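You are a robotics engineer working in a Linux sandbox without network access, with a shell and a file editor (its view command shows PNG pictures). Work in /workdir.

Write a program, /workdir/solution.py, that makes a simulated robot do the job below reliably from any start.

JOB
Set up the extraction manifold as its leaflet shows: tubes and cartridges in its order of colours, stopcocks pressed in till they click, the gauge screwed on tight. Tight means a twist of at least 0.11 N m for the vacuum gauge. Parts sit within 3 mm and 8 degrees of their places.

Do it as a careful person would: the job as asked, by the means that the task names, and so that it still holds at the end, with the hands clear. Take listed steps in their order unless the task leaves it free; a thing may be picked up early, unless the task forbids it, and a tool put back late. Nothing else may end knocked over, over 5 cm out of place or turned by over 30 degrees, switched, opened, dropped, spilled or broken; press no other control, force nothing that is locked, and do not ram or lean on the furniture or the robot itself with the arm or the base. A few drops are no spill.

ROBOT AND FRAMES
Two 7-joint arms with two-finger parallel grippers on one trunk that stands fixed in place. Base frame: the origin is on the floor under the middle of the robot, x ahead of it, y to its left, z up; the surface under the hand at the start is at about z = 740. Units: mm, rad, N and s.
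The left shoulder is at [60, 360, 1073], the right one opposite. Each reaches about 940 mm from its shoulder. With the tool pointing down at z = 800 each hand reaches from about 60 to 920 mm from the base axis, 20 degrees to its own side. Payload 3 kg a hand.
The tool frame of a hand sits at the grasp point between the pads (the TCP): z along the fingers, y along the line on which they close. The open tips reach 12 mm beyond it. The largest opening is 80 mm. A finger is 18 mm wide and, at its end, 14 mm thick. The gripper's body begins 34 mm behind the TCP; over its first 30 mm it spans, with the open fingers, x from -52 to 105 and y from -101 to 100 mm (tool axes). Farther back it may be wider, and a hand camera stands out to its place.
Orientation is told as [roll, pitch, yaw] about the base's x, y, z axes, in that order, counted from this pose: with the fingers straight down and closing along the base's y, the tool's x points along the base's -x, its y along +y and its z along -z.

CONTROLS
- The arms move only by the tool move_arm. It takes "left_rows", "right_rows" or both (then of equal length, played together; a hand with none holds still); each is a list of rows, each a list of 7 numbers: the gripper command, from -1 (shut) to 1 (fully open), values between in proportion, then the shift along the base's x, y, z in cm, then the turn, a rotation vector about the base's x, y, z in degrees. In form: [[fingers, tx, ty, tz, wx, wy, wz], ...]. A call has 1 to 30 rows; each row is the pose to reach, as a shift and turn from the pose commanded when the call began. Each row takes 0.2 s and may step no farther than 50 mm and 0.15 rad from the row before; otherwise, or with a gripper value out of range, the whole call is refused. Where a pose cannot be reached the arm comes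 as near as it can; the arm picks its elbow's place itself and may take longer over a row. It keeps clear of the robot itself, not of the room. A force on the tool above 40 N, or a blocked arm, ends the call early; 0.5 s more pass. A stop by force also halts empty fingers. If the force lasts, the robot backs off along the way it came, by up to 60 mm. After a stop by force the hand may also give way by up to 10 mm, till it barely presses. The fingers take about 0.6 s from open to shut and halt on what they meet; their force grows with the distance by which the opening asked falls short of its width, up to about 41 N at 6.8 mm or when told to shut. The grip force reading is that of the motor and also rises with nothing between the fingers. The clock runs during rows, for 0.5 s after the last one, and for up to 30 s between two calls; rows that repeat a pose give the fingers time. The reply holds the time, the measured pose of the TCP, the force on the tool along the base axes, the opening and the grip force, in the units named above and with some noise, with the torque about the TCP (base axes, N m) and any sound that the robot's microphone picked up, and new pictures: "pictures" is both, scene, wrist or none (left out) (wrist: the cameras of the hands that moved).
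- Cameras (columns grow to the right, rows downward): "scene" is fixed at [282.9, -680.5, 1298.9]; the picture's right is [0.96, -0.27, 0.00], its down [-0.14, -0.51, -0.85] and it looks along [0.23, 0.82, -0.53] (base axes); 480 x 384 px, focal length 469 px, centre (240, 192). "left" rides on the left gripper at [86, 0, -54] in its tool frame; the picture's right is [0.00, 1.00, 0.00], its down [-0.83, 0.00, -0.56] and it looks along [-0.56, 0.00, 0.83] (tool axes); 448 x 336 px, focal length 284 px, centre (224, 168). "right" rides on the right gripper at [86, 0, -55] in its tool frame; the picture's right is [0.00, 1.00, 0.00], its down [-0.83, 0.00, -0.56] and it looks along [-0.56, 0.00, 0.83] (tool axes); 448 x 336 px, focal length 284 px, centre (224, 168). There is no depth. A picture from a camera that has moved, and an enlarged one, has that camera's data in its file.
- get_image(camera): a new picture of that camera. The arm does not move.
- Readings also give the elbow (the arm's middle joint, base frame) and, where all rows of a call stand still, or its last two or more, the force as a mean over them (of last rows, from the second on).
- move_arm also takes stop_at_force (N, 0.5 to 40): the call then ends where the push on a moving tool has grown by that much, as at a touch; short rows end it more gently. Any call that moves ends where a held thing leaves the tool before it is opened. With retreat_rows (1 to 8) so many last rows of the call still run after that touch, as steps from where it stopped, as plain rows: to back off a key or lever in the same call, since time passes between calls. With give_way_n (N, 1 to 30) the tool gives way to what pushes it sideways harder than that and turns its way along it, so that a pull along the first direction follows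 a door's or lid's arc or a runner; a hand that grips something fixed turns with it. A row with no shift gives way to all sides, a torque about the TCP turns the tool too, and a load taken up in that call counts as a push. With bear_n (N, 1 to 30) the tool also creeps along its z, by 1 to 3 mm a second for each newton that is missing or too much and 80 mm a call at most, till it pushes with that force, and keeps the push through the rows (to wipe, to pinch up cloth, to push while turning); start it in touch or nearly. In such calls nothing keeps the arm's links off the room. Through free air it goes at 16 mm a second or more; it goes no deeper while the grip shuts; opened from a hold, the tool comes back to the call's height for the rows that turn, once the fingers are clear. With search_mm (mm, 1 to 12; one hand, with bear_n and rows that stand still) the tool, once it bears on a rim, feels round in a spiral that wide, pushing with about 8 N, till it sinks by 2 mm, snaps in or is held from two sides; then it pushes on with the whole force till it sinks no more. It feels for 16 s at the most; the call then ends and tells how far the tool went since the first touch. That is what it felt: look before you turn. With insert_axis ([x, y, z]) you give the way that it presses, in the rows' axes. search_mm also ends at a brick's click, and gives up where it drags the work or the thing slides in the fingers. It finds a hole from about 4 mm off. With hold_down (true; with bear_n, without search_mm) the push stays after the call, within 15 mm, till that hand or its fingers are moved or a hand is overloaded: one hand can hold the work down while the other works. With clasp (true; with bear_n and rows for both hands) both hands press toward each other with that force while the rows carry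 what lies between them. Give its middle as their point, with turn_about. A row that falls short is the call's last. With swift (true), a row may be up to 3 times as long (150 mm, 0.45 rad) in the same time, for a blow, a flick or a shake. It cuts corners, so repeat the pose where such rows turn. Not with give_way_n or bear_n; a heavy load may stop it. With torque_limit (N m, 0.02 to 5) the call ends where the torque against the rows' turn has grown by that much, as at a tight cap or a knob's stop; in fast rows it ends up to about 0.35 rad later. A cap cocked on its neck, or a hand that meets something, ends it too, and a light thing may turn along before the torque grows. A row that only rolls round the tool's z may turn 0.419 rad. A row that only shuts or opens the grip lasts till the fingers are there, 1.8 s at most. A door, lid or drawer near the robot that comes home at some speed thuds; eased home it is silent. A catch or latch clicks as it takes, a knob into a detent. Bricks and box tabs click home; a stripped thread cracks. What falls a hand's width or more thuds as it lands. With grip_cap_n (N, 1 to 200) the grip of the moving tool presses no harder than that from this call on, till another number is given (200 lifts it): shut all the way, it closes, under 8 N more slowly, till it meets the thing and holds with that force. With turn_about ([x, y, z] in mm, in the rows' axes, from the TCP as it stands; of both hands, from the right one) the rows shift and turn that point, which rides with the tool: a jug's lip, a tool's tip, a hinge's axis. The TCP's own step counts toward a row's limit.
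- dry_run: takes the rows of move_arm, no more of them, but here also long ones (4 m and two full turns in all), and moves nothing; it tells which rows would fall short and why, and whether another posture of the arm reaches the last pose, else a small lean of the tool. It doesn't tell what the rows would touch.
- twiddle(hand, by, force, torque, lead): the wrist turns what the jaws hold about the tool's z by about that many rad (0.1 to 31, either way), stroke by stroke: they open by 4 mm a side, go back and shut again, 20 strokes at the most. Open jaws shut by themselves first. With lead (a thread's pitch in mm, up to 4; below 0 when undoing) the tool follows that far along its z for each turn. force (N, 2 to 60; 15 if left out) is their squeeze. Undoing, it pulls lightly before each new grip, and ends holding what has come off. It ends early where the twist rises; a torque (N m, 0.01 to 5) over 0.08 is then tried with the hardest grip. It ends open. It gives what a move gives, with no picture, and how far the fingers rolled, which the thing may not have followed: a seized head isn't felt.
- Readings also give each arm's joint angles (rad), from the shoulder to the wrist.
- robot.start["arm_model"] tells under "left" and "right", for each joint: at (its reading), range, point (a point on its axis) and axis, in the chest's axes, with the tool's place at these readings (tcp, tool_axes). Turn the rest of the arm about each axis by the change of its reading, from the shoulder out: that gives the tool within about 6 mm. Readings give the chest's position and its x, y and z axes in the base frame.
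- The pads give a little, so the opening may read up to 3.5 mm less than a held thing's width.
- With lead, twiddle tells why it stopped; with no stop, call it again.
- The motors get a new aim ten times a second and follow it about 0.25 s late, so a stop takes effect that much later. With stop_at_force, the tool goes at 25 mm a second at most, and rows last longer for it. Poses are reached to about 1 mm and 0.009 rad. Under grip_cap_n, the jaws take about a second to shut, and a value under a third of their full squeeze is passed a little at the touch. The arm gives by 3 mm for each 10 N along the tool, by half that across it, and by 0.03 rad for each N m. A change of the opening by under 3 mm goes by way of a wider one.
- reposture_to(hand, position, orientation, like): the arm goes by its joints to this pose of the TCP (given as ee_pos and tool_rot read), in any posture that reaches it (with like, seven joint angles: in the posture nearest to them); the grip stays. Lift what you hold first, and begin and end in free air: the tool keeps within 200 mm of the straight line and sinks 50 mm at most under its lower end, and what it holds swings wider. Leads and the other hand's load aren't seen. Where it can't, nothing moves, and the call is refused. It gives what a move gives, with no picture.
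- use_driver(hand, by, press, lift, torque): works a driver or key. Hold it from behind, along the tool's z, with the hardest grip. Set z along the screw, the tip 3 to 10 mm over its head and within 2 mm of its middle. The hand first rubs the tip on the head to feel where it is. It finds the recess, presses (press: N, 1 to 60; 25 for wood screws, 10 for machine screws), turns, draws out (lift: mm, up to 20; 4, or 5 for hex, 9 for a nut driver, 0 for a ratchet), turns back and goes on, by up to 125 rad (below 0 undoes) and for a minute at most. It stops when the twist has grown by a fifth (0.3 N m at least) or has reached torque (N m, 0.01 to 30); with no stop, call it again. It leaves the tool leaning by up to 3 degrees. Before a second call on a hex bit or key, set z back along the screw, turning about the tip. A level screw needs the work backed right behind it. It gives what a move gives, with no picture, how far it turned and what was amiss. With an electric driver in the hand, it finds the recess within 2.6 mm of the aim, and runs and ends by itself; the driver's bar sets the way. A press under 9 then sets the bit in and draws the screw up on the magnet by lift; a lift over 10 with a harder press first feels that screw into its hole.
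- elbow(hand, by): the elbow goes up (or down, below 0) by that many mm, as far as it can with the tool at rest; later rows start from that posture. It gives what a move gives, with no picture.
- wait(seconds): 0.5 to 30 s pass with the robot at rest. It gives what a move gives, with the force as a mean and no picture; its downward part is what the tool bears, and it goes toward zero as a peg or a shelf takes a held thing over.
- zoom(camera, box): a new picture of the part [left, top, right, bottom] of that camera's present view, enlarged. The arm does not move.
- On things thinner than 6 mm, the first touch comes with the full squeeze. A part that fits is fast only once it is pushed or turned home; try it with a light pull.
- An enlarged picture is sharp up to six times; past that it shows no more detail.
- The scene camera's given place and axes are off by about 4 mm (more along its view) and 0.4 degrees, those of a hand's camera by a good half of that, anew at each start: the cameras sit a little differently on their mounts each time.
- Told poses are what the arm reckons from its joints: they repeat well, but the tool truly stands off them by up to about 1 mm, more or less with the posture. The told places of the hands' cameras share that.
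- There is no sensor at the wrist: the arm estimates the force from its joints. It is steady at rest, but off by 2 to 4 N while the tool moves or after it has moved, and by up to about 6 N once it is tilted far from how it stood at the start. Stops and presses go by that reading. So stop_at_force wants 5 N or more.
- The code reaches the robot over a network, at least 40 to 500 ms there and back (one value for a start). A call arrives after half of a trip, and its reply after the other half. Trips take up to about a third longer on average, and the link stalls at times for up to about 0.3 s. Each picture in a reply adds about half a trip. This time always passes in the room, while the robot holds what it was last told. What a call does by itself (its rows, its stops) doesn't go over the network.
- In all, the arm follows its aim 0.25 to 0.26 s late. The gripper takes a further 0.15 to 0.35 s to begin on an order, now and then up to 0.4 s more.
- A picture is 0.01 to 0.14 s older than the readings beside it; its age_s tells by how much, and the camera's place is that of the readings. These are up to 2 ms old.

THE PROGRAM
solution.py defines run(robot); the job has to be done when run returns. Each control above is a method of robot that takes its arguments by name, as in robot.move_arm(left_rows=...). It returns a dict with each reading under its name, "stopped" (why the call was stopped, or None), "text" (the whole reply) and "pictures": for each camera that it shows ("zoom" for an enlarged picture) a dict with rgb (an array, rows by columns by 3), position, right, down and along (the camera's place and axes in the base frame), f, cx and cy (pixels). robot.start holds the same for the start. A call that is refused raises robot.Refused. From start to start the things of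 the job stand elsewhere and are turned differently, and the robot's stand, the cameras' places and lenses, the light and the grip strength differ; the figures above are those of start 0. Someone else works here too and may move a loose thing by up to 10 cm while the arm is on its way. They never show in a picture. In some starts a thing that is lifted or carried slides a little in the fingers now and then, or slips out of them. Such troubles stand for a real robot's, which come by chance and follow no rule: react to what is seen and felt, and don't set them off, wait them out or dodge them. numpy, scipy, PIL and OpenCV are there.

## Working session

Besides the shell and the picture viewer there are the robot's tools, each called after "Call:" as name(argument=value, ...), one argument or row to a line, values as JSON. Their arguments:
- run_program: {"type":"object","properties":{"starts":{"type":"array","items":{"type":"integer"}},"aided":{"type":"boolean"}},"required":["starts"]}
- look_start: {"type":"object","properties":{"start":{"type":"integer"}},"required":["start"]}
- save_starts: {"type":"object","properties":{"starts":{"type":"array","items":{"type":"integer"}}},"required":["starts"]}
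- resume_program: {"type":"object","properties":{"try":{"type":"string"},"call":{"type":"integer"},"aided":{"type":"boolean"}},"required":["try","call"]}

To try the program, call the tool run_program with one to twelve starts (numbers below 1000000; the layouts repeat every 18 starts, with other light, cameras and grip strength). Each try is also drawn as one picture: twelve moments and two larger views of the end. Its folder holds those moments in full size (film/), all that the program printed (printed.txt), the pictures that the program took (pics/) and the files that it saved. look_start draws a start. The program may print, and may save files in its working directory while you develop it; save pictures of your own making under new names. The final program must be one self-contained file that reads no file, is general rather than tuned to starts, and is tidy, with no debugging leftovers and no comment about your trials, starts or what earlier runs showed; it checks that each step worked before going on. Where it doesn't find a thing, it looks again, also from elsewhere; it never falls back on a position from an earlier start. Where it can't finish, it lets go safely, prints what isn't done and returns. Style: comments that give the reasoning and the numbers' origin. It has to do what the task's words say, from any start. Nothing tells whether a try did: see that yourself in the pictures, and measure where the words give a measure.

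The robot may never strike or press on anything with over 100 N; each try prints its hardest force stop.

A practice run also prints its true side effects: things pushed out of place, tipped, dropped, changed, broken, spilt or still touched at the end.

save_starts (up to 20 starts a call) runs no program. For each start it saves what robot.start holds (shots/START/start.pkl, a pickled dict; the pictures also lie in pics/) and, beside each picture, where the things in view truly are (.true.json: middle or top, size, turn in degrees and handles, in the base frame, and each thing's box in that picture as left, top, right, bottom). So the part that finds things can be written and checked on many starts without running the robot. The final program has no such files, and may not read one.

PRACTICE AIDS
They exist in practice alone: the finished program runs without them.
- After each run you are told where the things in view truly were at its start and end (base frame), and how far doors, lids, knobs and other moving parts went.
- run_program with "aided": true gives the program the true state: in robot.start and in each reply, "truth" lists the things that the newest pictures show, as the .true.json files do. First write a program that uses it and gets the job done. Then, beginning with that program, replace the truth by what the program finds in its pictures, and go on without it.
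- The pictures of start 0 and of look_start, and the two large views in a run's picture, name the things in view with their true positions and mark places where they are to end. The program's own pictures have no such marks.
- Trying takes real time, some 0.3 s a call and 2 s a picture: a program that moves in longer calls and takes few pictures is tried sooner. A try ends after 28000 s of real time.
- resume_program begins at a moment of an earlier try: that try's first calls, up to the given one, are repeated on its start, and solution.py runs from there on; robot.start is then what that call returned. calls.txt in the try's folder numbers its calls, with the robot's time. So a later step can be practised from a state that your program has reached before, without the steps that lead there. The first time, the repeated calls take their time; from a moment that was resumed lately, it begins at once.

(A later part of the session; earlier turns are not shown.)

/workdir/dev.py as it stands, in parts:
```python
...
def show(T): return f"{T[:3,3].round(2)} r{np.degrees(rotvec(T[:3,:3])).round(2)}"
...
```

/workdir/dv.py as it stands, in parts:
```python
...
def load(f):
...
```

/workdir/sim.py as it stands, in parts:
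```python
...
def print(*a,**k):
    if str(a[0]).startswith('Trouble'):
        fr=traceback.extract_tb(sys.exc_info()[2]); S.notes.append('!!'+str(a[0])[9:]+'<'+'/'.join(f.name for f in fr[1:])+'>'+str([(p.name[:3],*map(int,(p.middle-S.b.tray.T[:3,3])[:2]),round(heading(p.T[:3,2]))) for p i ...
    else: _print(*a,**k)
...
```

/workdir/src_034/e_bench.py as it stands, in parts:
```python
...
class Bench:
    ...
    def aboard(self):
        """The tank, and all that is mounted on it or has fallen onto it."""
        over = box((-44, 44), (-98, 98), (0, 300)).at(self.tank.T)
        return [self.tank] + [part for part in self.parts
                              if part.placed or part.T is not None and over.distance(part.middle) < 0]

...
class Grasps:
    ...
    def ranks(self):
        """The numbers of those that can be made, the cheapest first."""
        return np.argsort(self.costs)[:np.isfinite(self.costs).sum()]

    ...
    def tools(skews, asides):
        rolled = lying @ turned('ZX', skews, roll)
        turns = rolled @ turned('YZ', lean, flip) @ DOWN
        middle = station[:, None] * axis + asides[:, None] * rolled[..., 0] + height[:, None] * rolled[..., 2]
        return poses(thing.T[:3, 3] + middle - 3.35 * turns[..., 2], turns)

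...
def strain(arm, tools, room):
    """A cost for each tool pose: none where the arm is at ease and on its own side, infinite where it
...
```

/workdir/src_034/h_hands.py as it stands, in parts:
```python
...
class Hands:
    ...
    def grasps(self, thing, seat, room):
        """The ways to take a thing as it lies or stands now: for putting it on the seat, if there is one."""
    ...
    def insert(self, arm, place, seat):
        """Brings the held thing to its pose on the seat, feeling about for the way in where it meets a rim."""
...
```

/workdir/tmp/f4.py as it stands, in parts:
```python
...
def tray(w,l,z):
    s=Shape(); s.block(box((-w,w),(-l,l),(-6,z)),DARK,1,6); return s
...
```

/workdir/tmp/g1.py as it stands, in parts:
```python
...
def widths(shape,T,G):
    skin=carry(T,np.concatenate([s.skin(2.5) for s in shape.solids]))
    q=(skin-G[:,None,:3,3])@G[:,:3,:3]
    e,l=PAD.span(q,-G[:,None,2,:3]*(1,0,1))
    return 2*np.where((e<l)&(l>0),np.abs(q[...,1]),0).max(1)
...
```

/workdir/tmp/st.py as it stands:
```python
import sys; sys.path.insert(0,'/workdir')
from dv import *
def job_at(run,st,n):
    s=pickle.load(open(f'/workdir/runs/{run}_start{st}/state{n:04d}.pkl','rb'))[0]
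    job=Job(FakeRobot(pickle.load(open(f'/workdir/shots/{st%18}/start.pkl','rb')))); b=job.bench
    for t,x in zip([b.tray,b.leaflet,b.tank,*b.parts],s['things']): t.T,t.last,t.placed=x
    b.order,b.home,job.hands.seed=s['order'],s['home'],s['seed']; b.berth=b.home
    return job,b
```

```bash
cd /workdir; grep -n "" runs/034_start84/log.txt | sed -n '/DRAG/,$p' | cut -d: -f2- | grep -v "ELBOW" | cut -c1-210 | awk 'NR<=28 || /TROUBLE/ {print; next} {a[NR]=$0}' | head -60; echo ....; grep -B12 -m1 -A14 "on their way down to the stopcock" runs/034_start84/log.txt | cut -c1-230
```

```text
[133 268s] DRAG to [  1. 220.]
[139 302s]      ! move_arm ['stopped in row 3 (right hand): the force on the tool passed its limit at 40 N (the readings are from after the']
[139 302s]   dragged right p[ 601.  -107.6  814.1] z[-0.    0.62 -0.78] F[2.7, -0.7, 0.1] gap 11.8 gf 26.0
[144 311s]   measure tank [0.5] moved [-0.6  0.5  0.3] [-0.  0.  0.] at [601. -19. 813.] tilt 0 ERR [-0.1  1.   0.8] ttilt 0 dyaw 0.3
[144 311s] TROUBLE <run_path>.Trouble: the tank did not follow the hand
[145 313s] DRAG to [  1. 220.]
[154 350s]   dragged right p[600.7 111.6 815.1] z[ 0.01  0.63 -0.78] F[1.0, -0.3, 1.2] gap 11.8 gf 25.8
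[160 361s]   measure tank [0.5] moved [ 3.3 -4.5  0. ] [ 0. -0. -1.] at [604. 195. 812.] tilt 0 ERR [0.6 0.1 0.4] ttilt 0 dyaw -0.4
[160 361s] SHIFT stopcock
[160 361s] PICK stopcock
[163 371s]   locate stopcock [0.51, 0.26] True p [675. -72. 753.] at [680. -67. 752.] tilt 90 ERR [-0.9  0.3  0.1] ttilt 90
[163 371s]   grasp stopcock right cost 1.7 toolz [-0.  0. -1.] w 34 axis [ 1. -0. -0.] at [-11.8   0.    6.7]
[168 381s]   holds right p[676.2 -64.9 804.6] z[-0. -0. -1.] F[-0.4, 0.7, 0.4] gap 22.9 gf 26.0
[170 392s]   lower stopcock off [ 0.5  0.1 -0.1] right p[ 678.8 -411.5  754.4] z[ 0.  0. -1.] F[1.6, 0.4, 0.8] gap 22.9 gf 26.0
[175 399s]   locate stopcock [0.43, 0.18] True p [ 684. -411.  748.] at [ 679. -406.  746.] tilt 90 ERR [0.  0.8 0.3] ttilt 90
[175 399s] SHIFT red cartridge
[175 399s] PICK red cartridge
[177 412s]   locate red cartridge [0.67, 0.35] True p [ 621. -139.  755.] at [ 611. -146.  755.] tilt 89 ERR [ 0.5  0.1 -0.2] ttilt 88
[177 412s]   grasp red cartridge right cost 2.2 toolz [-0.34 -0.19 -0.92] w 26 axis [-0.92  0.   -0.4 ] at [27.6  0.  22.2]
[182 422s]   holds right p[ 617.  -142.7  809.6] z[-0.35 -0.19 -0.92] F[-1.0, -0.4, 1.3] gap 13.9 gf 25.7
[185 435s]   lower red cartridge off [ 0.2 -0.1 -0. ] right p[ 644.3 -487.2  761.2] z[ 0.02  0.4  -0.92] F[0.9, 0.4, 0.9] gap 13.9 gf 26.2
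[190 442s]   locate red cartridge [0.7, 0.32] True p [ 644. -491.  751.] at [ 644. -480.  749.] tilt 87 ERR [-0.3 -0.4 -0.5] ttilt 88
[190 442s] DRAG to [0. 0.]
[198 466s]   dragged right p[ 599.8 -109.1  816.2] z[-0.01  0.63 -0.77] F[-0.2, 1.3, 3.8] gap 11.8 gf 26.0
[203 475s]   measure tank [0.54] moved [-2.1  3.4  0.1] [0. 0. 1.] at [599. -18. 813.] tilt 0 ERR [-0.4  1.4  0.6] ttilt 0 dyaw 0.1
[203 475s] PICK stopcock
[206 488s]   locate stopcock [0.35, 0.15] True p [ 685. -410.  747.] at [ 679. -407.  746.] tilt 90 ERR [ 0.2  0.2 -0.1] ttilt 90
[206 488s]   grasp stopcock right cost 2.1 toolz [-0.09  0.58 -0.81] w 24 axis [-0.81 -0.   -0.59] at [10.9 -0.  19.9]
[362 819s] TROUBLE <run_path>.Trouble: the fingers met something on their way down to the stopcock
[386 904s] TROUBLE <run_path>.Trouble: the fingers met something on their way down to the stopcock
[396 944s] TROUBLE <run_path>.Trouble: the fingers met something on their way down to the stopcock
[405 986s] TROUBLE <run_path>.Trouble: the fingers met something on their way down to the stopcock
[414 1022s] TROUBLE <run_path>.Trouble: the fingers met something on their way down to the stopcock
[424 1058s] TROUBLE <run_path>.Trouble: the fingers met something on their way down to the stopcock
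[433 1092s] TROUBLE <run_path>.Trouble: the fingers met something on their way down to the stopcock
[443 1132s] TROUBLE <run_path>.Trouble: the fingers met something on their way down to the stopcock
[443 1132s] TROUBLE <run_path>.Trouble: it went wrong 8 times over
....
[345 768s]   grip stopcock [0.51, 0.51] slid [-1.1  0.1  0.8] [-0. -2.  1.] at [593.  79. 946.] tilt 2 ERR [0.2 0.2 0.1] ttilt 0 
[347 769s]   grip stopcock [0.46, 0.33] slid [-0.2 -0.  -0. ] [-0.  0.  1.] at [592.  80. 921.] tilt 0 ERR [0.3 0.1 0. ] ttilt 3 
[349 773s]      ! move_arm ['heard: snap']
[349 773s]   lower stopcock off [ 0.5 -0.1  1.8] left p[597.5  80.4 916.7] z[-0.01  0.04 -1.  ] F[-1.6, -0.3, 7.0] gap 13.3 gf 26.3
[353 778s]   measure stopcock [0.61] moved [ 0.1  0.8 -0.1] [-0. -0.  2.] at [592.  81. 900.] tilt 0 ERR [0.1 0.7 1.2] ttilt 0
[353 778s] STEP press_stopcock -69.0 state352 cpu 180 pics 76
[353 778s] SHIFT stopcock
[353 778s] PICK stopcock
[356 804s]   locate stopcock [0.4, 0.15] True p [ 516. -366.  747.] at [ 511. -376.  746.] tilt 90 ERR [-0.2  0.3  0.3] ttilt 90
[356 804s]   grasp stopcock right cost 9.1 toolz [-0.01  0.   -1.  ] w 40 axis [-1. -0. -0.] at [12.   0.   6.7]
[359 813s]      ! move_arm ['stopped in row 6 (right hand): the force on the tool changed by as much as was asked; the commanded pose now l']
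[362 819s]   locate stopcock [0.43, 0.18] True p [ 516. -371.  748.] at [ 511. -375.  746.] tilt 89 ERR [ 0.1  0.7 -0.3] ttilt 90
[362 819s] TROUBLE <run_path>.Trouble: the fingers met something on their way down to the stopcock
[363 821s] SHIFT yellow cartridge
[363 821s] PICK yellow cartridge
[365 845s]   locate yellow cartridge [0.63, 0.41] True p [ 466. -392.  749.] at [ 455. -397.  748.] tilt 88 ERR [ 1.4  0.2 -1.1] ttilt 88
[365 845s]   grasp yellow cartridge right cost 2.4 toolz [-0.43 -0.09 -0.9 ] w 26 axis [-0.88 -0.   -0.48] at [26.1  0.  25.2]
[370 856s]   holds right p[ 461.4 -395.7  802.8] z[-0.44 -0.09 -0.9 ] F[-0.7, 1.1, 1.3] gap 14.3 gf 26.5
[372 864s]   ELBOW right planned/before/after z [1328. 1303. 1322.] [ 0.1  0.5 -0.4  2.4  0.8  0.8  0.3] tool off 0.6
[373 866s]   lower yellow cartridge off [ 0.4  0.6 -0.2] right p[ 483.7 -467.5  759.5] z[-0.09  0.44 -0.9 ] F[0.6, -0.1, 0.9] gap 14.3 gf 26.3
[378 873s]   locate yellow cartridge [0.7, 0.3] True p [ 485. -472.  750.] at [ 481. -462.  748.] tilt 86 ERR [ 0.1 -0.7 -0.8] ttilt 88
[378 873s] SHIFT stopcock
[378 873s] PICK stopcock
[380 891s]   locate stopcock [0.33, 0.17] True p [ 516. -371.  747.] at [ 511. -376.  746.] tilt 90 ERR [-0.1  0.4 -0.5] ttilt 90
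[380 891s]   grasp stopcock right cost 6.2 toolz [-0.06  0.2  -0.98] w 45 axis [-0.98 -0.   -0.21] at [14.5  0.  11.6]
[383 899s]      ! move_arm ['stopped in row 7 (right hand): the force on the tool changed by as much as was asked; the commanded pose now l']
[386 904s]   locate stopcock [0.39, 0.16] True p [ 516. -371.  747.] at [ 511. -376.  746.] tilt 90 ERR [-0.2  0.2 -0.4] ttilt 90
```

```bash
cd /workdir && sed -n '/STEP close_lid/,$p' runs/034_start90/log.txt | grep -v ELBOW | cut -c1-220 | head -75
```

```text
[115 259s] STEP close_lid state114 cpu 56 pics 37
[115 259s] PICK lid
[118 268s]   measure lid [0.82] moved [-2.2 -1.   0.4] [ 0. -0.  0.] at [585. 338. 768.] tilt 0 ERR [-0.3  0.4  0.8] ttilt 0 dyaw 0.2
[118 268s]   grasp lid left cost 2.8 toolz [-0.14 -0.   -0.99] w 24 axis [ 0.14  0.   -0.99] at [-4.9  0.  35.2]
[123 278s]   holds left p[584.3 338.4 826.7] z[-0.14  0.   -0.99] F[1.0, 0.2, -2.7] gap 14.0 gf 34.9
[124 278s]   grip lid [0.81, 0.9] slid [0.1 0.  0.6] [-0. -1. -0.] at [585. 338. 812.] tilt 1 ERR [-0.4  0.4  0.1] ttilt 0 dyaw 0.2 
[126 281s]   grip lid [0.4, 0.52] slid [ 1.  -0.3  0.3] [ 0. -2.  0.] at [548. 109. 910.] tilt 2 ERR [-1.8 -0.3 -0.5] ttilt 1 dyaw -0.7 
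[128 285s]      ! move_arm ['stopped in row 5 (left hand): the force on the tool changed by as much as was asked; the commanded pose now li']
[128 285s]   lower lid off [ 0.8  0.  12.9] left p[553.  109.1 916.6] z[-0.18  0.   -0.98] F[-0.6, 0.2, -1.2] gap 14.0 gf 35.4
[130 286s]   grip lid [0.43, 0.64] slid [ 0.  -0.1 -0.1] [0. 0. 0.] at [551. 109. 905.] tilt 0 ERR [-1.6  0.1  0.3] ttilt 3 dyaw -0.8 
[132 290s]      ! move_arm ['stopped in row 12 (left hand): the force on the tool changed by as much as was asked; the commanded pose now l']
[132 290s]   lower lid off [-0.8 -0.1  6.2] left p[551.3 109.  909.8] z[-0.18  0.   -0.98] F[-4.0, -0.8, 0.0] gap 14.0 gf 34.9
[134 291s]   grip lid [0.65, 0.65] slid [0.8 0.  0. ] [-0. -1. -0.] at [549. 109. 902.] tilt 1 ERR [-3.1 -0.1  0.3] ttilt 2 dyaw -0.6 
[136 294s]      ! move_arm ['stopped in row 5 (left hand): the force on the tool changed by as much as was asked; the commanded pose now li']
[136 294s]   lower lid off [ 0.4 -0.3 13.5] left p[556.  108.8 916.9] z[-0.2   0.   -0.98] F[0.9, 0.1, -1.8] gap 14.0 gf 35.1
[138 295s]   grip lid [0.44, 0.69] slid [-0.8 -0.  -0.3] [0. 2. 0.] at [554. 109. 906.] tilt 2 ERR [-2.1 -0.2  0.2] ttilt 3 dyaw 0.1 
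[140 300s]      ! move_arm ['stopped in row 12 (left hand): the force on the tool changed by as much as was asked; the commanded pose now l']
[140 300s]   lower lid off [ 0.7 -0.6  5.8] left p[550.1 108.5 909.1] z[-0.17  0.   -0.99] F[-0.1, -0.8, -0.8] gap 14.0 gf 35.2
[142 301s]   grip lid [0.66, 0.66] slid [-0.   0.1 -0.3] [-0.  1. -0.] at [548. 109. 903.] tilt 1 ERR [-1.6 -0.3  0.9] ttilt 2 dyaw 0.0 
[144 304s]      ! move_arm ['stopped in row 7 (left hand): the force on the tool changed by as much as was asked; the commanded pose now li']
[144 304s]   lower lid off [ 0.6 -0.6 12.5] left p[552.7 110.2 915.5] z[-0.15  0.   -0.99] F[0.5, -1.2, -0.7] gap 14.0 gf 34.8
[146 306s]   grip lid [0.48, 0.63] slid [ 0.7 -0.2  0.3] [ 0. -1.  0.] at [550. 110. 905.] tilt 1 ERR [-2.7  0.4  0.5] ttilt 1 dyaw -0.7 
[148 310s]      ! move_arm ['stopped in row 9 (left hand): the force on the tool changed by as much as was asked; the commanded pose now li']
[148 310s]   lower lid off [-0.9  0.1  7. ] left p[550.7 107.2 910.1] z[-0.18  0.01 -0.98] F[-0.9, 0.3, -2.0] gap 14.0 gf 34.6
[150 311s]   grip lid [0.66, 0.66] slid [ 0.4  0.1 -0. ] [-0. -1. -0.] at [549. 107. 903.] tilt 1 ERR [-2.9  0.4  0.7] ttilt 2 dyaw -0.5 
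[152 314s]      ! move_arm ['stopped in row 7 (left hand): the force on the tool changed by as much as was asked; the commanded pose now li']
[152 314s]   lower lid off [-0.7 -0.1 11.3] left p[551.8 110.2 914.3] z[-0.19  0.02 -0.98] F[0.7, 0.5, -1.0] gap 14.0 gf 35.2
[154 315s]   grip lid [0.55, 0.55] slid [-0.6  0.5 -0.1] [-1.  0. -1.] at [549. 111. 903.] tilt 1 ERR [-3.3 -0.3  0.3] ttilt 3 dyaw 0.5 
[156 319s]      ! move_arm ['stopped in row 7 (left hand): the force on the tool changed by as much as was asked; the commanded pose now li']
[156 319s]   lower lid off [ 1.5 -0.3 13.6] left p[555.1 106.9 916.6] z[-0.18 -0.01 -0.98] F[0.4, 0.1, -0.8] gap 14.0 gf 35.2
[158 320s]   grip lid [0.37, 0.47] slid [ 0.5 -0.1 -0. ] [ 0. -1.  0.] at [552. 107. 906.] tilt 1 ERR [-3.4 -0.2  0.7] ttilt 2 dyaw 0.2 
[160 323s]      ! move_arm ['stopped in row 7 (left hand): the force on the tool changed by as much as was asked; the commanded pose now li']
[160 323s]   lower lid off [ 0.1 -0.1 13.8] left p[557.3 108.7 916.7] z[-0.19 -0.   -0.98] F[0.3, 0.0, -1.8] gap 14.0 gf 35.4
[162 324s]   grip lid [0.51, 0.49] slid [-0.5 -0.1 -0. ] [0. 1. 0.] at [555. 109. 906.] tilt 1 ERR [-3.   0.6  0.4] ttilt 3 dyaw 0.2 
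[164 329s]      ! move_arm ['stopped in row 12 (left hand): the force on the tool changed by as much as was asked; the commanded pose now l']
[164 329s]   lower lid off [0.7 0.3 6.6] left p[549.4 109.3 909.6] z[-0.18 -0.   -0.98] F[1.3, -0.1, -0.9] gap 14.0 gf 35.0
[166 330s]   grip lid [0.49, 0.74] slid [ 1.3 -0.1 -0.1] [ 0. -1. -0.] at [544. 109. 903.] tilt 1 ERR [-5.1  0.2  0.6] ttilt 2 dyaw 0.7 
[168 334s]      ! move_arm ['stopped in row 5 (left hand): the force on the tool changed by as much as was asked; the commanded pose now li']
[168 334s]   lower lid off [ 0.8  0.2 14.5] left p[558.9 110.9 917. ] z[-0.21  0.   -0.98] F[0.2, 0.6, -1.5] gap 14.0 gf 34.6
[170 335s]   grip lid [0.43, 0.44] slid [-0.7 -0.2 -0. ] [0. 1. 1.] at [555. 111. 907.] tilt 1 ERR [-4.  -0.3  0.6] ttilt 3 dyaw -0.1 
[172 340s]      ! move_arm ['stopped in row 12 (left hand): the force on the tool changed by as much as was asked; the commanded pose now l']
[172 340s]   lower lid off [0.5 0.  7.3] left p[551.  107.3 910. ] z[-0.2   0.   -0.98] F[0.2, 0.2, 0.7] gap 14.0 gf 35.3
[174 340s]   grip lid [0.44, 0.58] slid [ 0.6 -0.1 -0. ] [ 0. -1.  0.] at [546. 108. 902.] tilt 0 ERR [-4.9  0.6  0.3] ttilt 3 dyaw -0.3 
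[176 344s]      ! move_arm ['stopped in row 7 (left hand): the force on the tool changed by as much as was asked; the commanded pose now li']
[176 344s]   lower lid off [ 0.1 -1.1 11.5] left p[551.7 109.4 914. ] z[-0.21  0.02 -0.98] F[-0.7, -1.5, -1.9] gap 14.0 gf 35.0
[178 345s]   grip lid [0.67, 0.64] slid [-1.2  0.2 -0.1] [-0.  1. -0.] at [549. 111. 904.] tilt 1 ERR [-3.  -0.1  0.9] ttilt 3 dyaw -0.4 
[180 349s]      ! move_arm ['stopped in row 6 (left hand): the force on the tool changed by as much as was asked; the commanded pose now li']
[180 349s]   lower lid off [-0.5 -0.3 13.6] left p[555.6 106.8 916.3] z[-0.19 -0.   -0.98] F[0.5, -0.1, -0.3] gap 14.0 gf 34.7
[182 350s]   grip lid [0.43, 0.42] slid [-0.7 -0.2  0.2] [0. 0. 0.] at [554. 107. 906.] tilt 0 ERR [-2.3 -0.1  0.5] ttilt 2 dyaw -0.1 
[184 354s]      ! move_arm ['stopped in row 9 (left hand): the force on the tool changed by as much as was asked; the commanded pose now li']
[184 354s]   lower lid off [-0.2 -0.8 11.7] left p[551.9 111.7 914.7] z[-0.18  0.01 -0.98] F[-2.0, 0.6, -1.5] gap 14.0 gf 35.3
[186 355s]   grip lid [0.65, 0.63] slid [ 1.3  0.1 -0.1] [-0. -1. -0.] at [548. 112. 905.] tilt 1 ERR [-3.6  0.1  0.9] ttilt 2 dyaw 0.4 
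[188 358s]      ! move_arm ['stopped in row 6 (left hand): the force on the tool changed by as much as was asked; the commanded pose now li']
[188 358s]   lower lid off [ 1.6 -0.2 14.3] left p[555.7 105.1 916.9] z[-0.21 -0.   -0.98] F[0.9, 0.6, -2.2] gap 14.0 gf 35.2
[189 359s] TROUBLE <run_path>.Trouble: the lid does not go in
[192 365s]   lower lid off [ 0.8 -0.2  1.2] left p[589.5 339.  783.7] z[-0.21 -0.   -0.98] F[0.0, 0.7, 1.2] gap 14.0 gf 35.2
[195 370s] PICK lid
[197 373s]   measure lid [0.79] moved [2.6 0.4 0.6] [ 0. -0.  0.] at [588. 339. 768.] tilt 0 ERR [0.1 0.2 0.8] ttilt 0 dyaw 0.3
[197 373s]   grasp lid left cost 2.8 toolz [-0.14 -0.   -0.99] w 24 axis [ 0.14  0.   -0.99] at [-4.9  0.  35.2]
[202 383s]   holds left p[588.2 338.7 825.8] z[-0.14  0.   -0.99] F[1.3, -1.0, -2.2] gap 14.0 gf 35.3
[203 383s]   grip lid [0.83, 0.82] slid [ 0.3 -0.   0.4] [ 0. -1. -0.] at [587. 339. 811.] tilt 1 ERR [ 0.2 -0.3 -0.7] ttilt 0 dyaw 0.4 
[205 386s]   grip lid [0.43, 0.69] slid [ 0.8 -0.2  0.2] [ 0. -1.  0.] at [549. 108. 912.] tilt 1 ERR [-2.2 -0.9 -0.4] ttilt 1 dyaw -0.5 
[207 391s]      ! move_arm ['stopped in row 9 (left hand): the force on the tool changed by as much as was asked; the commanded pose now li']
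[207 391s]   lower lid off [-0.4 -0.2  5.5] left p[552.4 108.8 909. ] z[-0.17  0.   -0.99] F[-2.8, 1.2, 0.0] gap 14.0 gf 35.2
[212 399s]   measure lid [0.72] moved [1.3 0.7 0.9] [-0. -0.  0.] at [552. 110. 893.] tilt 0 ERR [ 0.6  0.6 -0.1] ttilt 0 dyaw 0.4
[212 399s] STEP press_stopcock 29.0 state211 cpu 63 pics 59
[212 399s] SHIFT blue cartridge
[212 399s] PICK blue cartridge
[215 430s]   locate blue cartridge [0.75, 0.31] True p [618. -46. 756.] at [626. -40. 755.] tilt 88 ERR [-0.3  0.4 -0.2] ttilt 88
[215 430s]   grasp blue cartridge right cost 5.9 toolz [-0.34 -0.1  -0.94] w 36 axis [ 0.95 -0.    0.32] at [-21.9   0.    2.8]
[220 442s]   holds right p[632.  -34.7 808.8] z[-0.34 -0.09 -0.94] F[-0.2, -0.8, 0.3] gap 14.4 gf 35.2
[222 452s]   lower blue cartridge off [-0.5 -0.5  0.6] right p[ 637.9 -334.2  760.3] z[-0.08 -0.34 -0.94] F[0.2, -1.7, 1.2] gap 14.4 gf 35.4
[227 458s]   locate blue cartridge [0.77, 0.35] True p [ 632. -353.  751.] at [ 639. -341.  749.] tilt 87 ERR [ 0.7  0.9 -0.5] ttilt 88
[227 458s] SHIFT yellow cartridge
[227 458s] PICK yellow cartridge
```

```bash
cd /workdir && sed -n '/SHIFT yellow/,$p' runs/034_start90/log.txt | grep -v ELBOW | cut -c1-200 | head -24; echo; sed -n '/^\[378/,$p' runs/034_start84/log.txt | grep "grasp\|locate\|lower\|stopped" | cut -c1-170 | head -16; for s in 84 85 86 87 88 89 91 92 93 94 95; do echo -n "$s: "; grep "lower lid\|grip lid" runs/034_start$s/log.txt | sed 's/.*lower lid off \(\[[^]]*\]\).*/L\1/; s/.*grip lid \(\[[^]]*\]\).*ERR \(\[[^]]*\]\) ttilt \([0-9]*\).*/g\1\2t\3/' | head -8| tr '\n' ' '; echo; done
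```

```text
[227 458s] SHIFT yellow cartridge
[227 458s] PICK yellow cartridge
[231 497s]   locate yellow cartridge [0.5, 0.25, 0.21, 0.21, 0.24, 0.25] True p [ 576. -193.  756.] at [ 575. -184.  755.] tilt 89 ERR [-0.4 -0.1 -0.4] ttilt 88
[231 497s]   grasp yellow cartridge left cost 9.5 toolz [ 0.07 -0.01 -1.  ] w 79 axis [ 1.   -0.   -0.06] at [-31.6   0.    9.3]
[236 509s]   holds left p[ 574.6 -183.8  806.3] z[ 0.07 -0.01 -1.  ] F[-0.9, 0.2, -0.6] gap 76.0 gf 12.7
[240 525s]   lower yellow cartridge off [-0.1 -0.2  0.2] left p[572.3 336.3 763.5] z[-0.07  0.01 -1.  ] F[1.7, 0.5, -1.4] gap 75.8 gf 12.1
[245 535s]   locate yellow cartridge [0.58, 0.21] True p [571. 347. 757.] at [571. 336. 755.] tilt 87 ERR [-0.2  0.3 -0. ] ttilt 88
[245 535s] SHIFT red cartridge
[245 535s] PICK red cartridge
[245 535s] TROUBLE <run_path>.Trouble: no hand has room to take the red cartridge
[246 548s] SHIFT red cartridge
[246 548s] PICK red cartridge
[246 548s] TROUBLE <run_path>.Trouble: no hand has room to take the red cartridge
[247 559s] SHIFT red cartridge
[247 559s] PICK red cartridge
[247 559s] TROUBLE <run_path>.Trouble: no hand has room to take the red cartridge
[248 571s] SHIFT red cartridge
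[248 571s] PICK red cartridge
[248 571s] TROUBLE <run_path>.Trouble: no hand has room to take the red cartridge
[249 582s] SHIFT red cartridge
[249 582s] PICK red cartridge
[249 582s] TROUBLE <run_path>.Trouble: no hand has room to take the red cartridge
[250 594s] SHIFT red cartridge
[250 594s] PICK red cartridge

[378 873s]   locate yellow cartridge [0.7, 0.3] True p [ 485. -472.  750.] at [ 481. -462.  748.] tilt 86 ERR [ 0.1 -0.7 -0.8] ttilt 88
[380 891s]   locate stopcock [0.33, 0.17] True p [ 516. -371.  747.] at [ 511. -376.  746.] tilt 90 ERR [-0.1  0.4 -0.5] ttilt 90
[380 891s]   grasp stopcock right cost 6.2 toolz [-0.06  0.2  -0.98] w 45 axis [-0.98 -0.   -0.21] at [14.5  0.  11.6]
[383 899s]      ! move_arm ['stopped in row 7 (right hand): the force on the tool changed by as much as was asked; the commanded pose now l']
[386 904s]   locate stopcock [0.39, 0.16] True p [ 516. -371.  747.] at [ 511. -376.  746.] tilt 90 ERR [-0.2  0.2 -0.4] ttilt 90
[390 928s]   locate stopcock [0.39, 0.18] True p [ 516. -371.  747.] at [ 511. -376.  746.] tilt 90 ERR [ 0.  -0.1  0.3] ttilt 90
[390 928s]   grasp stopcock right cost 6.3 toolz [-0.04  0.14 -0.99] w 45 axis [ 0.99 -0.   -0.15] at [-12.8   0.    9.9]
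[393 937s]      ! move_arm ['stopped in row 6 (right hand): the force on the tool changed by as much as was asked; the commanded pose now l']
[396 944s]   locate stopcock [0.44, 0.18] True p [ 516. -372.  748.] at [ 511. -376.  745.] tilt 89 ERR [-0.2  0.4 -0.5] ttilt 90
[399 970s]   locate stopcock [0.34, 0.15] True p [ 516. -371.  747.] at [ 511. -375.  746.] tilt 90 ERR [-0.4  0.6 -0.4] ttilt 90
[399 970s]   grasp stopcock right cost 6.3 toolz [-0.09  0.23 -0.97] w 45 axis [ 0.97 -0.   -0.25] at [-15.5   0.   12.8]
[402 979s]      ! move_arm ['stopped in row 7 (right hand): the force on the tool changed by as much as was asked; the commanded pose now l']
[405 986s]   locate stopcock [0.44, 0.17] True p [ 515. -371.  747.] at [ 510. -376.  746.] tilt 89 ERR [-0.6  0.5 -0.5] ttilt 90
[408 1006s]   locate stopcock [0.4, 0.17] True p [ 515. -371.  747.] at [ 511. -376.  746.] tilt 89 ERR [0.3 0.1 0.2] ttilt 90
[408 1006s]   grasp stopcock right cost 6.1 toolz [-0.06  0.18 -0.98] w 44 axis [ 0.98 -0.   -0.19] at [-14.6   0.   11.2]
[411 1015s]      ! move_arm ['stopped in row 6 (right hand): the force on the tool changed by as much as was asked; the commanded pose now l']
84: g[0.91, 0.91][-0.5  0.2  0.3]t0 g[0.77, 0.77][ 0.3  0.4 -0.6]t0 L[0.4 0.5 3.3] 
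85: g[0.9, 0.9][ 0.3  0.1 -0.9]t0 g[0.94, 0.94][ 0.1 -0.8 -0.6]t0 L[ 0.6 -0.   3.7] 
86: g[0.84, 0.84][ 0.2  0.1 -0.7]t0 g[0.75, 0.75][ 0.8 -0.1 -0.4]t0 L[0.1 0.3 4.3] 
87: g[0.95, 0.95][-1.8  0.6 -0.1]t0 g[0.5, 0.51][-1.4  0.  -0.3]t0 L[-0.1  0.   4.2] 
88: g[0.94, 0.6][ 0.9  0.8 -0.5]t0 g[0.61, 0.61][ 0.6  1.  -0.6]t0 L[0.9 0.2 3.6] 
89: g[0.92, 0.92][-0.6  0.6 -0.1]t0 g[0.54, 0.26][-0.5  0.1  0.5]t0 L[-0.3  0.1  4.6] 
91: g[0.96, 0.96][-0.8  0.2  0.7]t0 g[0.9, 0.9][-1.4 -0.7 -0.1]t1 L[0.4 0.  4.3] 
92: g[0.9, 0.91][-0.9 -0.2 -0.2]t0 g[0.67, 0.67][-0.3  0.1 -1.1]t0 L[ 0.6 -0.5  4.2] 
93: g[0.61, 0.62][ 0.1 -0.6  0. ]t0 g[0.69, 0.69][-0.4 -0.2 -1. ]t0 L[ 0.7 -0.5  4.2] 
94: g[0.91, 0.91][-1.4  1.9 -1.2]t1 g[0.83, 0.83][-0.5  1.  -1.8]t0 L[-0.2  0.3  2.6] 
95: g[0.9, 0.9][ 1.4  0.9 -0.5]t0 g[0.81, 0.81][ 1.2 -0.1  0. ]t0 L[0.1 0.1 3.9] 
```

```bash
cd /workdir && cat tmp/sh.py; cat dv.py; ls runs/034_start84/ | grep v03[5-9]
```

```text
"""sh.py run start call... : dumps with the fitted outline"""
from a2 import *
ims=[]; run,st=sys.argv[1:3]
for c in sys.argv[3:]:
    if ':' in c: st,c=c.split(':')
    f=sorted(glob.glob(f'/workdir/runs/{run}_start{st}/v{int(c):04d}_*.pkl'))[0]
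    th,T0,T,V,A,S=load(f); im=draw(V[0],[(th.shape,T)] if T is not None else [],1.0); cv2.putText(im,f'{st}:{c}',(4,14),0,.5,(255,255,0)); ims.append(im)
save('a1',ims,min(3,len(ims)))
from dev import *
def load(f):
    kind,colour,T0,T,views,arms,solids=pickle.load(open(f,'rb'))
    shape={'stopcock':STOPCOCK,'lid':LID,'tank':TANK,'carrier':CARRIER,'gauge':GAUGE}.get(kind) or (CARTRIDGES if kind=='cartridge' else TUBES)[colour]
    V=[];A=[]
    for d in views:
        k=int(np.argmin([np.linalg.norm((a[1]@MOUNT)[:3,3]-d['camera'][:3,3]) for a in arms]))
        v=View(d,d['camera'],arms[k][0]); v.clear=d['clear']; V.append(v); A.append(arms[k])
    th=Thing(kind,shape,colour); th.T=T0
    return th,T0,T,V,A,[Solid(*s) for s in solids]
def save(name,ims,cols=2):
    h=max(i.shape[0] for i in ims); w=max(i.shape[1] for i in ims); rows=(len(ims)+cols-1)//cols
    S=np.zeros((rows*h,cols*w,3),np.uint8)
    for k,i in enumerate(ims): S[k//cols*h:k//cols*h+i.shape[0],k%cols*w:k%cols*w+i.shape[1]]=i
    cv2.imwrite('/workdir/tmp/'+name+'.png',S[...,::-1])
v0353_measure.pkl
v0356_locate.pkl
v0362_locate.pkl
v0365_locate.pkl
v0378_locate.pkl
v0380_locate.pkl
v0386_locate.pkl
v0390_locate.pkl
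v0396_locate.pkl
v0399_locate.pkl
```

```bash
cd /workdir && python tmp/sh.py 034 84 356 362 380 90:126 90:130 90:150 && python - <<'EOF'
import pickle
for st,n in ((84,352),(90,211)):
    s=pickle.load(open(f'runs/034_start{st}/state{n:04d}.pkl','rb'))[0]
    print(st,'tray',s['things'][0][0][:3,3],s['things'][0][0][:2,0],'tank',s['things'][2][0][:3,3],'leaflet',s['things'][1][0][:3,3],s['things'][1][0][:2,0])
EOF
```

```text
84 tray [600.30212307   8.51284552 746.05325727] [0.99996989 0.00775946] tank [597.94617564  11.39394944 746.57703755] leaflet [762.81042052  64.93654886 740.48449419] [0.99970621 0.02422505]
90 tray [551.39134926 107.43855052 745.98408501] [0.99999589 0.00268411] tank [550.02151367 108.82733089 744.45114759] leaflet [719.17372542  43.76025591 740.27068337] [0.99663475 0.08197062]
```

View /workdir/tmp/a1.png

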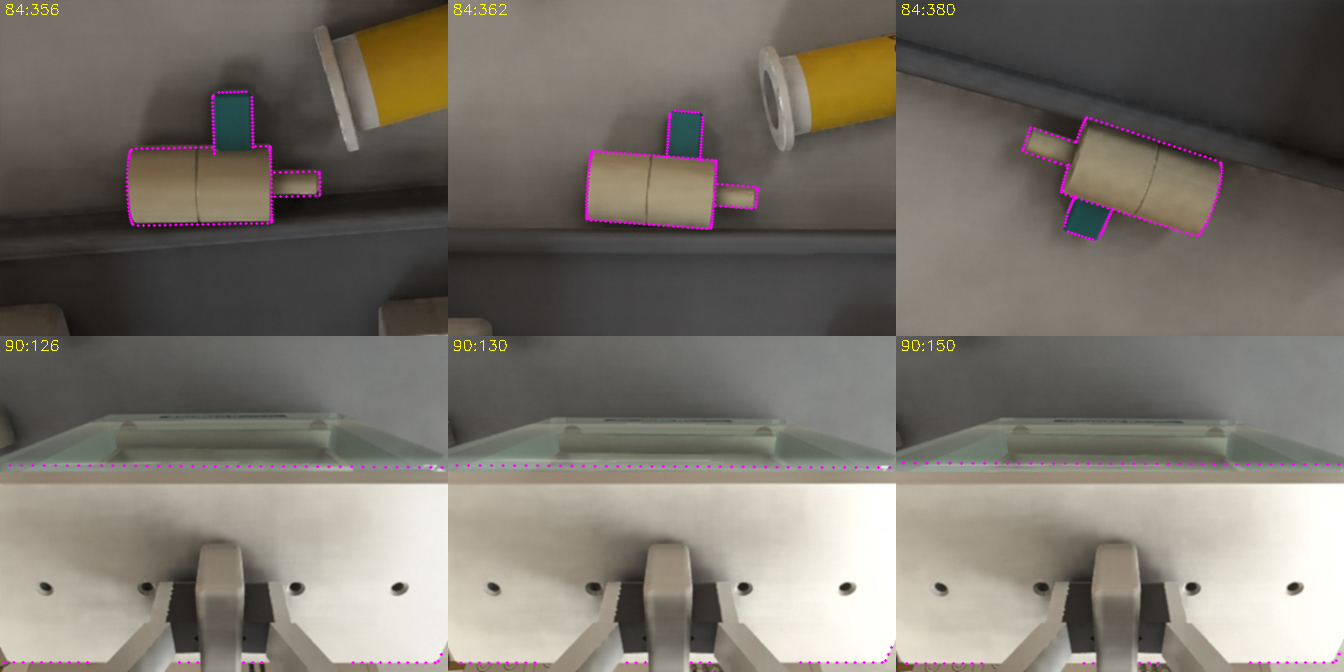

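```bash
cd /workdir && grep -h "red cartridge" runs/034_start90/log.txt | grep locate | cut -c1-200; grep -h "red cartridge" runs/029_start72/log.txt runs/025_start54/log.txt | grep "locate\|grasp" | cut -c1-200 | head -12; ls runs/034_start84/pics | head -5; cat > tmp/t60.py <<'EOF'
import sys; sys.path.insert(0,'/workdir/tmp')
from st import *
job,b=job_at('034',90,211); p=b.cartridges[0]; b.cartridges[1].T=b.cartridges[3].T=None
print(p.name,show(p.T),p.T[:3,2],(p.middle-b.tray.T[:3,3]))
room=b.room([p]); g=job.hands.grasps(p,None,room); r=g.ranks(); print(len(r),g.costs[r[:5]])
for a in job.mover.arms: print(strain(a,g.tools[r[:40]],room))
for nm,but in (('leaflet',[b.leaflet]),('tank',b.aboard())):
    room=b.room([p,*but]); g=job.hands.grasps(p,None,room); r=g.ranks(); print(nm,len(r),g.costs[r[:5]],g.widths[r[:5]])
EOF
python tmp/t60.py; for s in 84 85 86 88 89 91 92 93 94 95; do echo -n "$s: "; grep "dragged\|DRAG\|passed its" runs/034_start$s/log.txt | sed 's/.*DRAG to/D/; s/.*dragged right p\(\[[^]]*\]\).*F/\1/; s/gap.*//; s/.*stopped in row \([0-9]*\).*/STOP\1/' | tr '\n' ' '; echo; done
```

```text
[13 42s]   locate red cartridge [0.38, 0.39, 0.38, 0.39, 0.3, 0.21, 0.17, 0.2, 0.12, 0.25] True p [ 650. -185.  752.] at [ 651. -183.  753.] tilt 83 ERR [ 3.7  2.8 -2.2] ttilt 88
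[13 47s]   locate red cartridge [0.33, 0.48, 0.39, 0.35, 0.28, 0.2, 0.21, 0.18, 0.2, 0.24] True p [ 650. -188.  752.] at [ 648. -186.  754.] tilt 88 ERR [ 1.1 -0.4 -1. ] ttilt 88
[130 372s]   locate red cartridge [0.71, 0.7, 0.67, 0.72, 0.35, 0.33, 0.31, 0.29, 0.33, 0.19] True p [ 647. -175.  754.] at [ 646. -186.  754.] tilt 88 ERR [-0.7  0.2 -1.1] ttilt 88
[130 372s]   grasp red cartridge right cost 8.9 toolz [-0.13  0.01 -0.99] w 79 axis [ 0.99 -0.   -0.13] at [-31.6   0.   12. ]
[144 412s]   locate red cartridge [0.76, 0.33] True p [ 551. -353.  751.] at [ 551. -363.  749.] tilt 88 ERR [-0.6  0.4 -0.4] ttilt 88
[514 1340s]   locate red cartridge [0.74, 0.39] True p [ 551. -352.  749.] at [ 551. -363.  748.] tilt 87 ERR [-0.7  0.  -1. ] ttilt 88
[514 1340s]   grasp red cartridge right cost 7.0 toolz [ 0.04 -0.7  -0.71] w 26 axis [-0.68 -0.   -0.73] at [25.   0.  40.8]
[13 44s]   locate red cartridge [0.39, 0.55, 0.4, 0.46, 0.31, 0.23, 0.23, 0.17, 0.21, 0.22] True p [ 647. -188.  752.] at [ 646. -186.  754.] tilt 88 ERR [ 0.3 -0.3 -1.4] ttilt 88
[117 293s]   locate red cartridge [0.43, 0.6, 0.63, 0.34, 0.58, 0.31, 0.31, 0.31, 0.28, 0.16] True p [ 646. -175.  754.] at [ 647. -186.  754.] tilt 89 ERR [ 1.1 -0.3 -0.8] ttilt 88
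[117 293s]   grasp red cartridge right cost 8.9 toolz [-0.12  0.02 -0.99] w 79 axis [ 0.99 -0.   -0.12] at [-31.3   0.   11.4]
[131 330s]   locate red cartridge [0.75, 0.32] True p [ 631. -352.  751.] at [ 632. -363.  748.] tilt 87 ERR [ 0.6  0.5 -0.5] ttilt 88
[421 1106s]   locate red cartridge [0.73, 0.38] True p [ 631. -352.  749.] at [ 632. -362.  749.] tilt 88 ERR [ 0.5  0.7 -0.3] ttilt 88
[421 1106s]   grasp red cartridge right cost 5.6 toolz [ 0.04 -0.65 -0.76] w 26 axis [-0.74  0.   -0.67] at [27.6  0.  38.1]
000_left.json
000_left.png
000_right.json
000_right.png
000_scene.json
red cartridge [ 654.55 -210.74  749.43] r[-67.64  64.38  82.36] [-0.14  0.98  0.12] [  97.83 -279.83    8.09]
0 []
[]
[]
leaflet 0 [] []
tank 0 [] []
84: D [  1. 220.] STOP3 [ 601.  -107.6  814.1][2.7, -0.7, 0.1]  D [  1. 220.] [600.7 111.6 815.1][1.0, -0.3, 1.2]  D [0. 0.] [ 599.8 -109.1  816.2][-0.2, 1.3, 3.8]  
85: D [ -1. 220.] [700.  211.5 813.8][6.4, 2.7, -2.9]  D [0. 0.] [700.2  -9.2 813.9][-1.9, -1.3, -0.5]  
86: D [ -1. 220.] STOP3 [501.    6.8 813.6][1.3, 8.3, -1.7]  D [ -1. 220.] [500.1 212.8 814.1][-0.7, 0.2, -0.7]  D [0. 0.] [500.4  -8.3 814.3][1.1, 0.6, -0.4]  D [ -1. 220.] [501.3 211.1 814.5][3.5, -1.0, 2.0]  D [0. 0.] [499.8  -8.7 814.2][-1.6, -1.3, 0.3]  
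88: D [ -0. 220.] [499.  113.  813.8][1.9, -2.6, -0.3]  D [0. 0.] [ 499.6 -109.4  814.4][-1.2, -4.8, -0.7]  
89: D [ -4. 220.] [497.9 112.5 813.3][-2.7, -0.6, -1.1]  D [0. 0.] [ 501.7 -110.5  815.4][-4.1, -3.3, 7.1]  
91: D [ -0. 220.] [550.  210.6 813.8][2.7, 0.7, 0.6]  D [0. 0.] [549.1 -10.  813.5][-1.1, 2.1, -0.2]  
92: D [ -1. 220.] [550.  210.9 812.6][-0.2, 0.9, -9.0]  D [0. 0.] [551.9 -11.8 814. ][-5.0, -4.0, -1.7]  
93: 
94: D [ -3. 220.] [647.  261.7 813.8][-0.6, 5.3, 1.2]  D [0. 0.] [649.8  39.3 814. ][2.6, 1.9, 0.3]  
95: D [  1. 220.] [502.4 260.  813.4][2.5, -1.3, -0.3]  D [0. 0.] [500.8  40.4 815. ][-6.1, 2.2, 1.2]  
```

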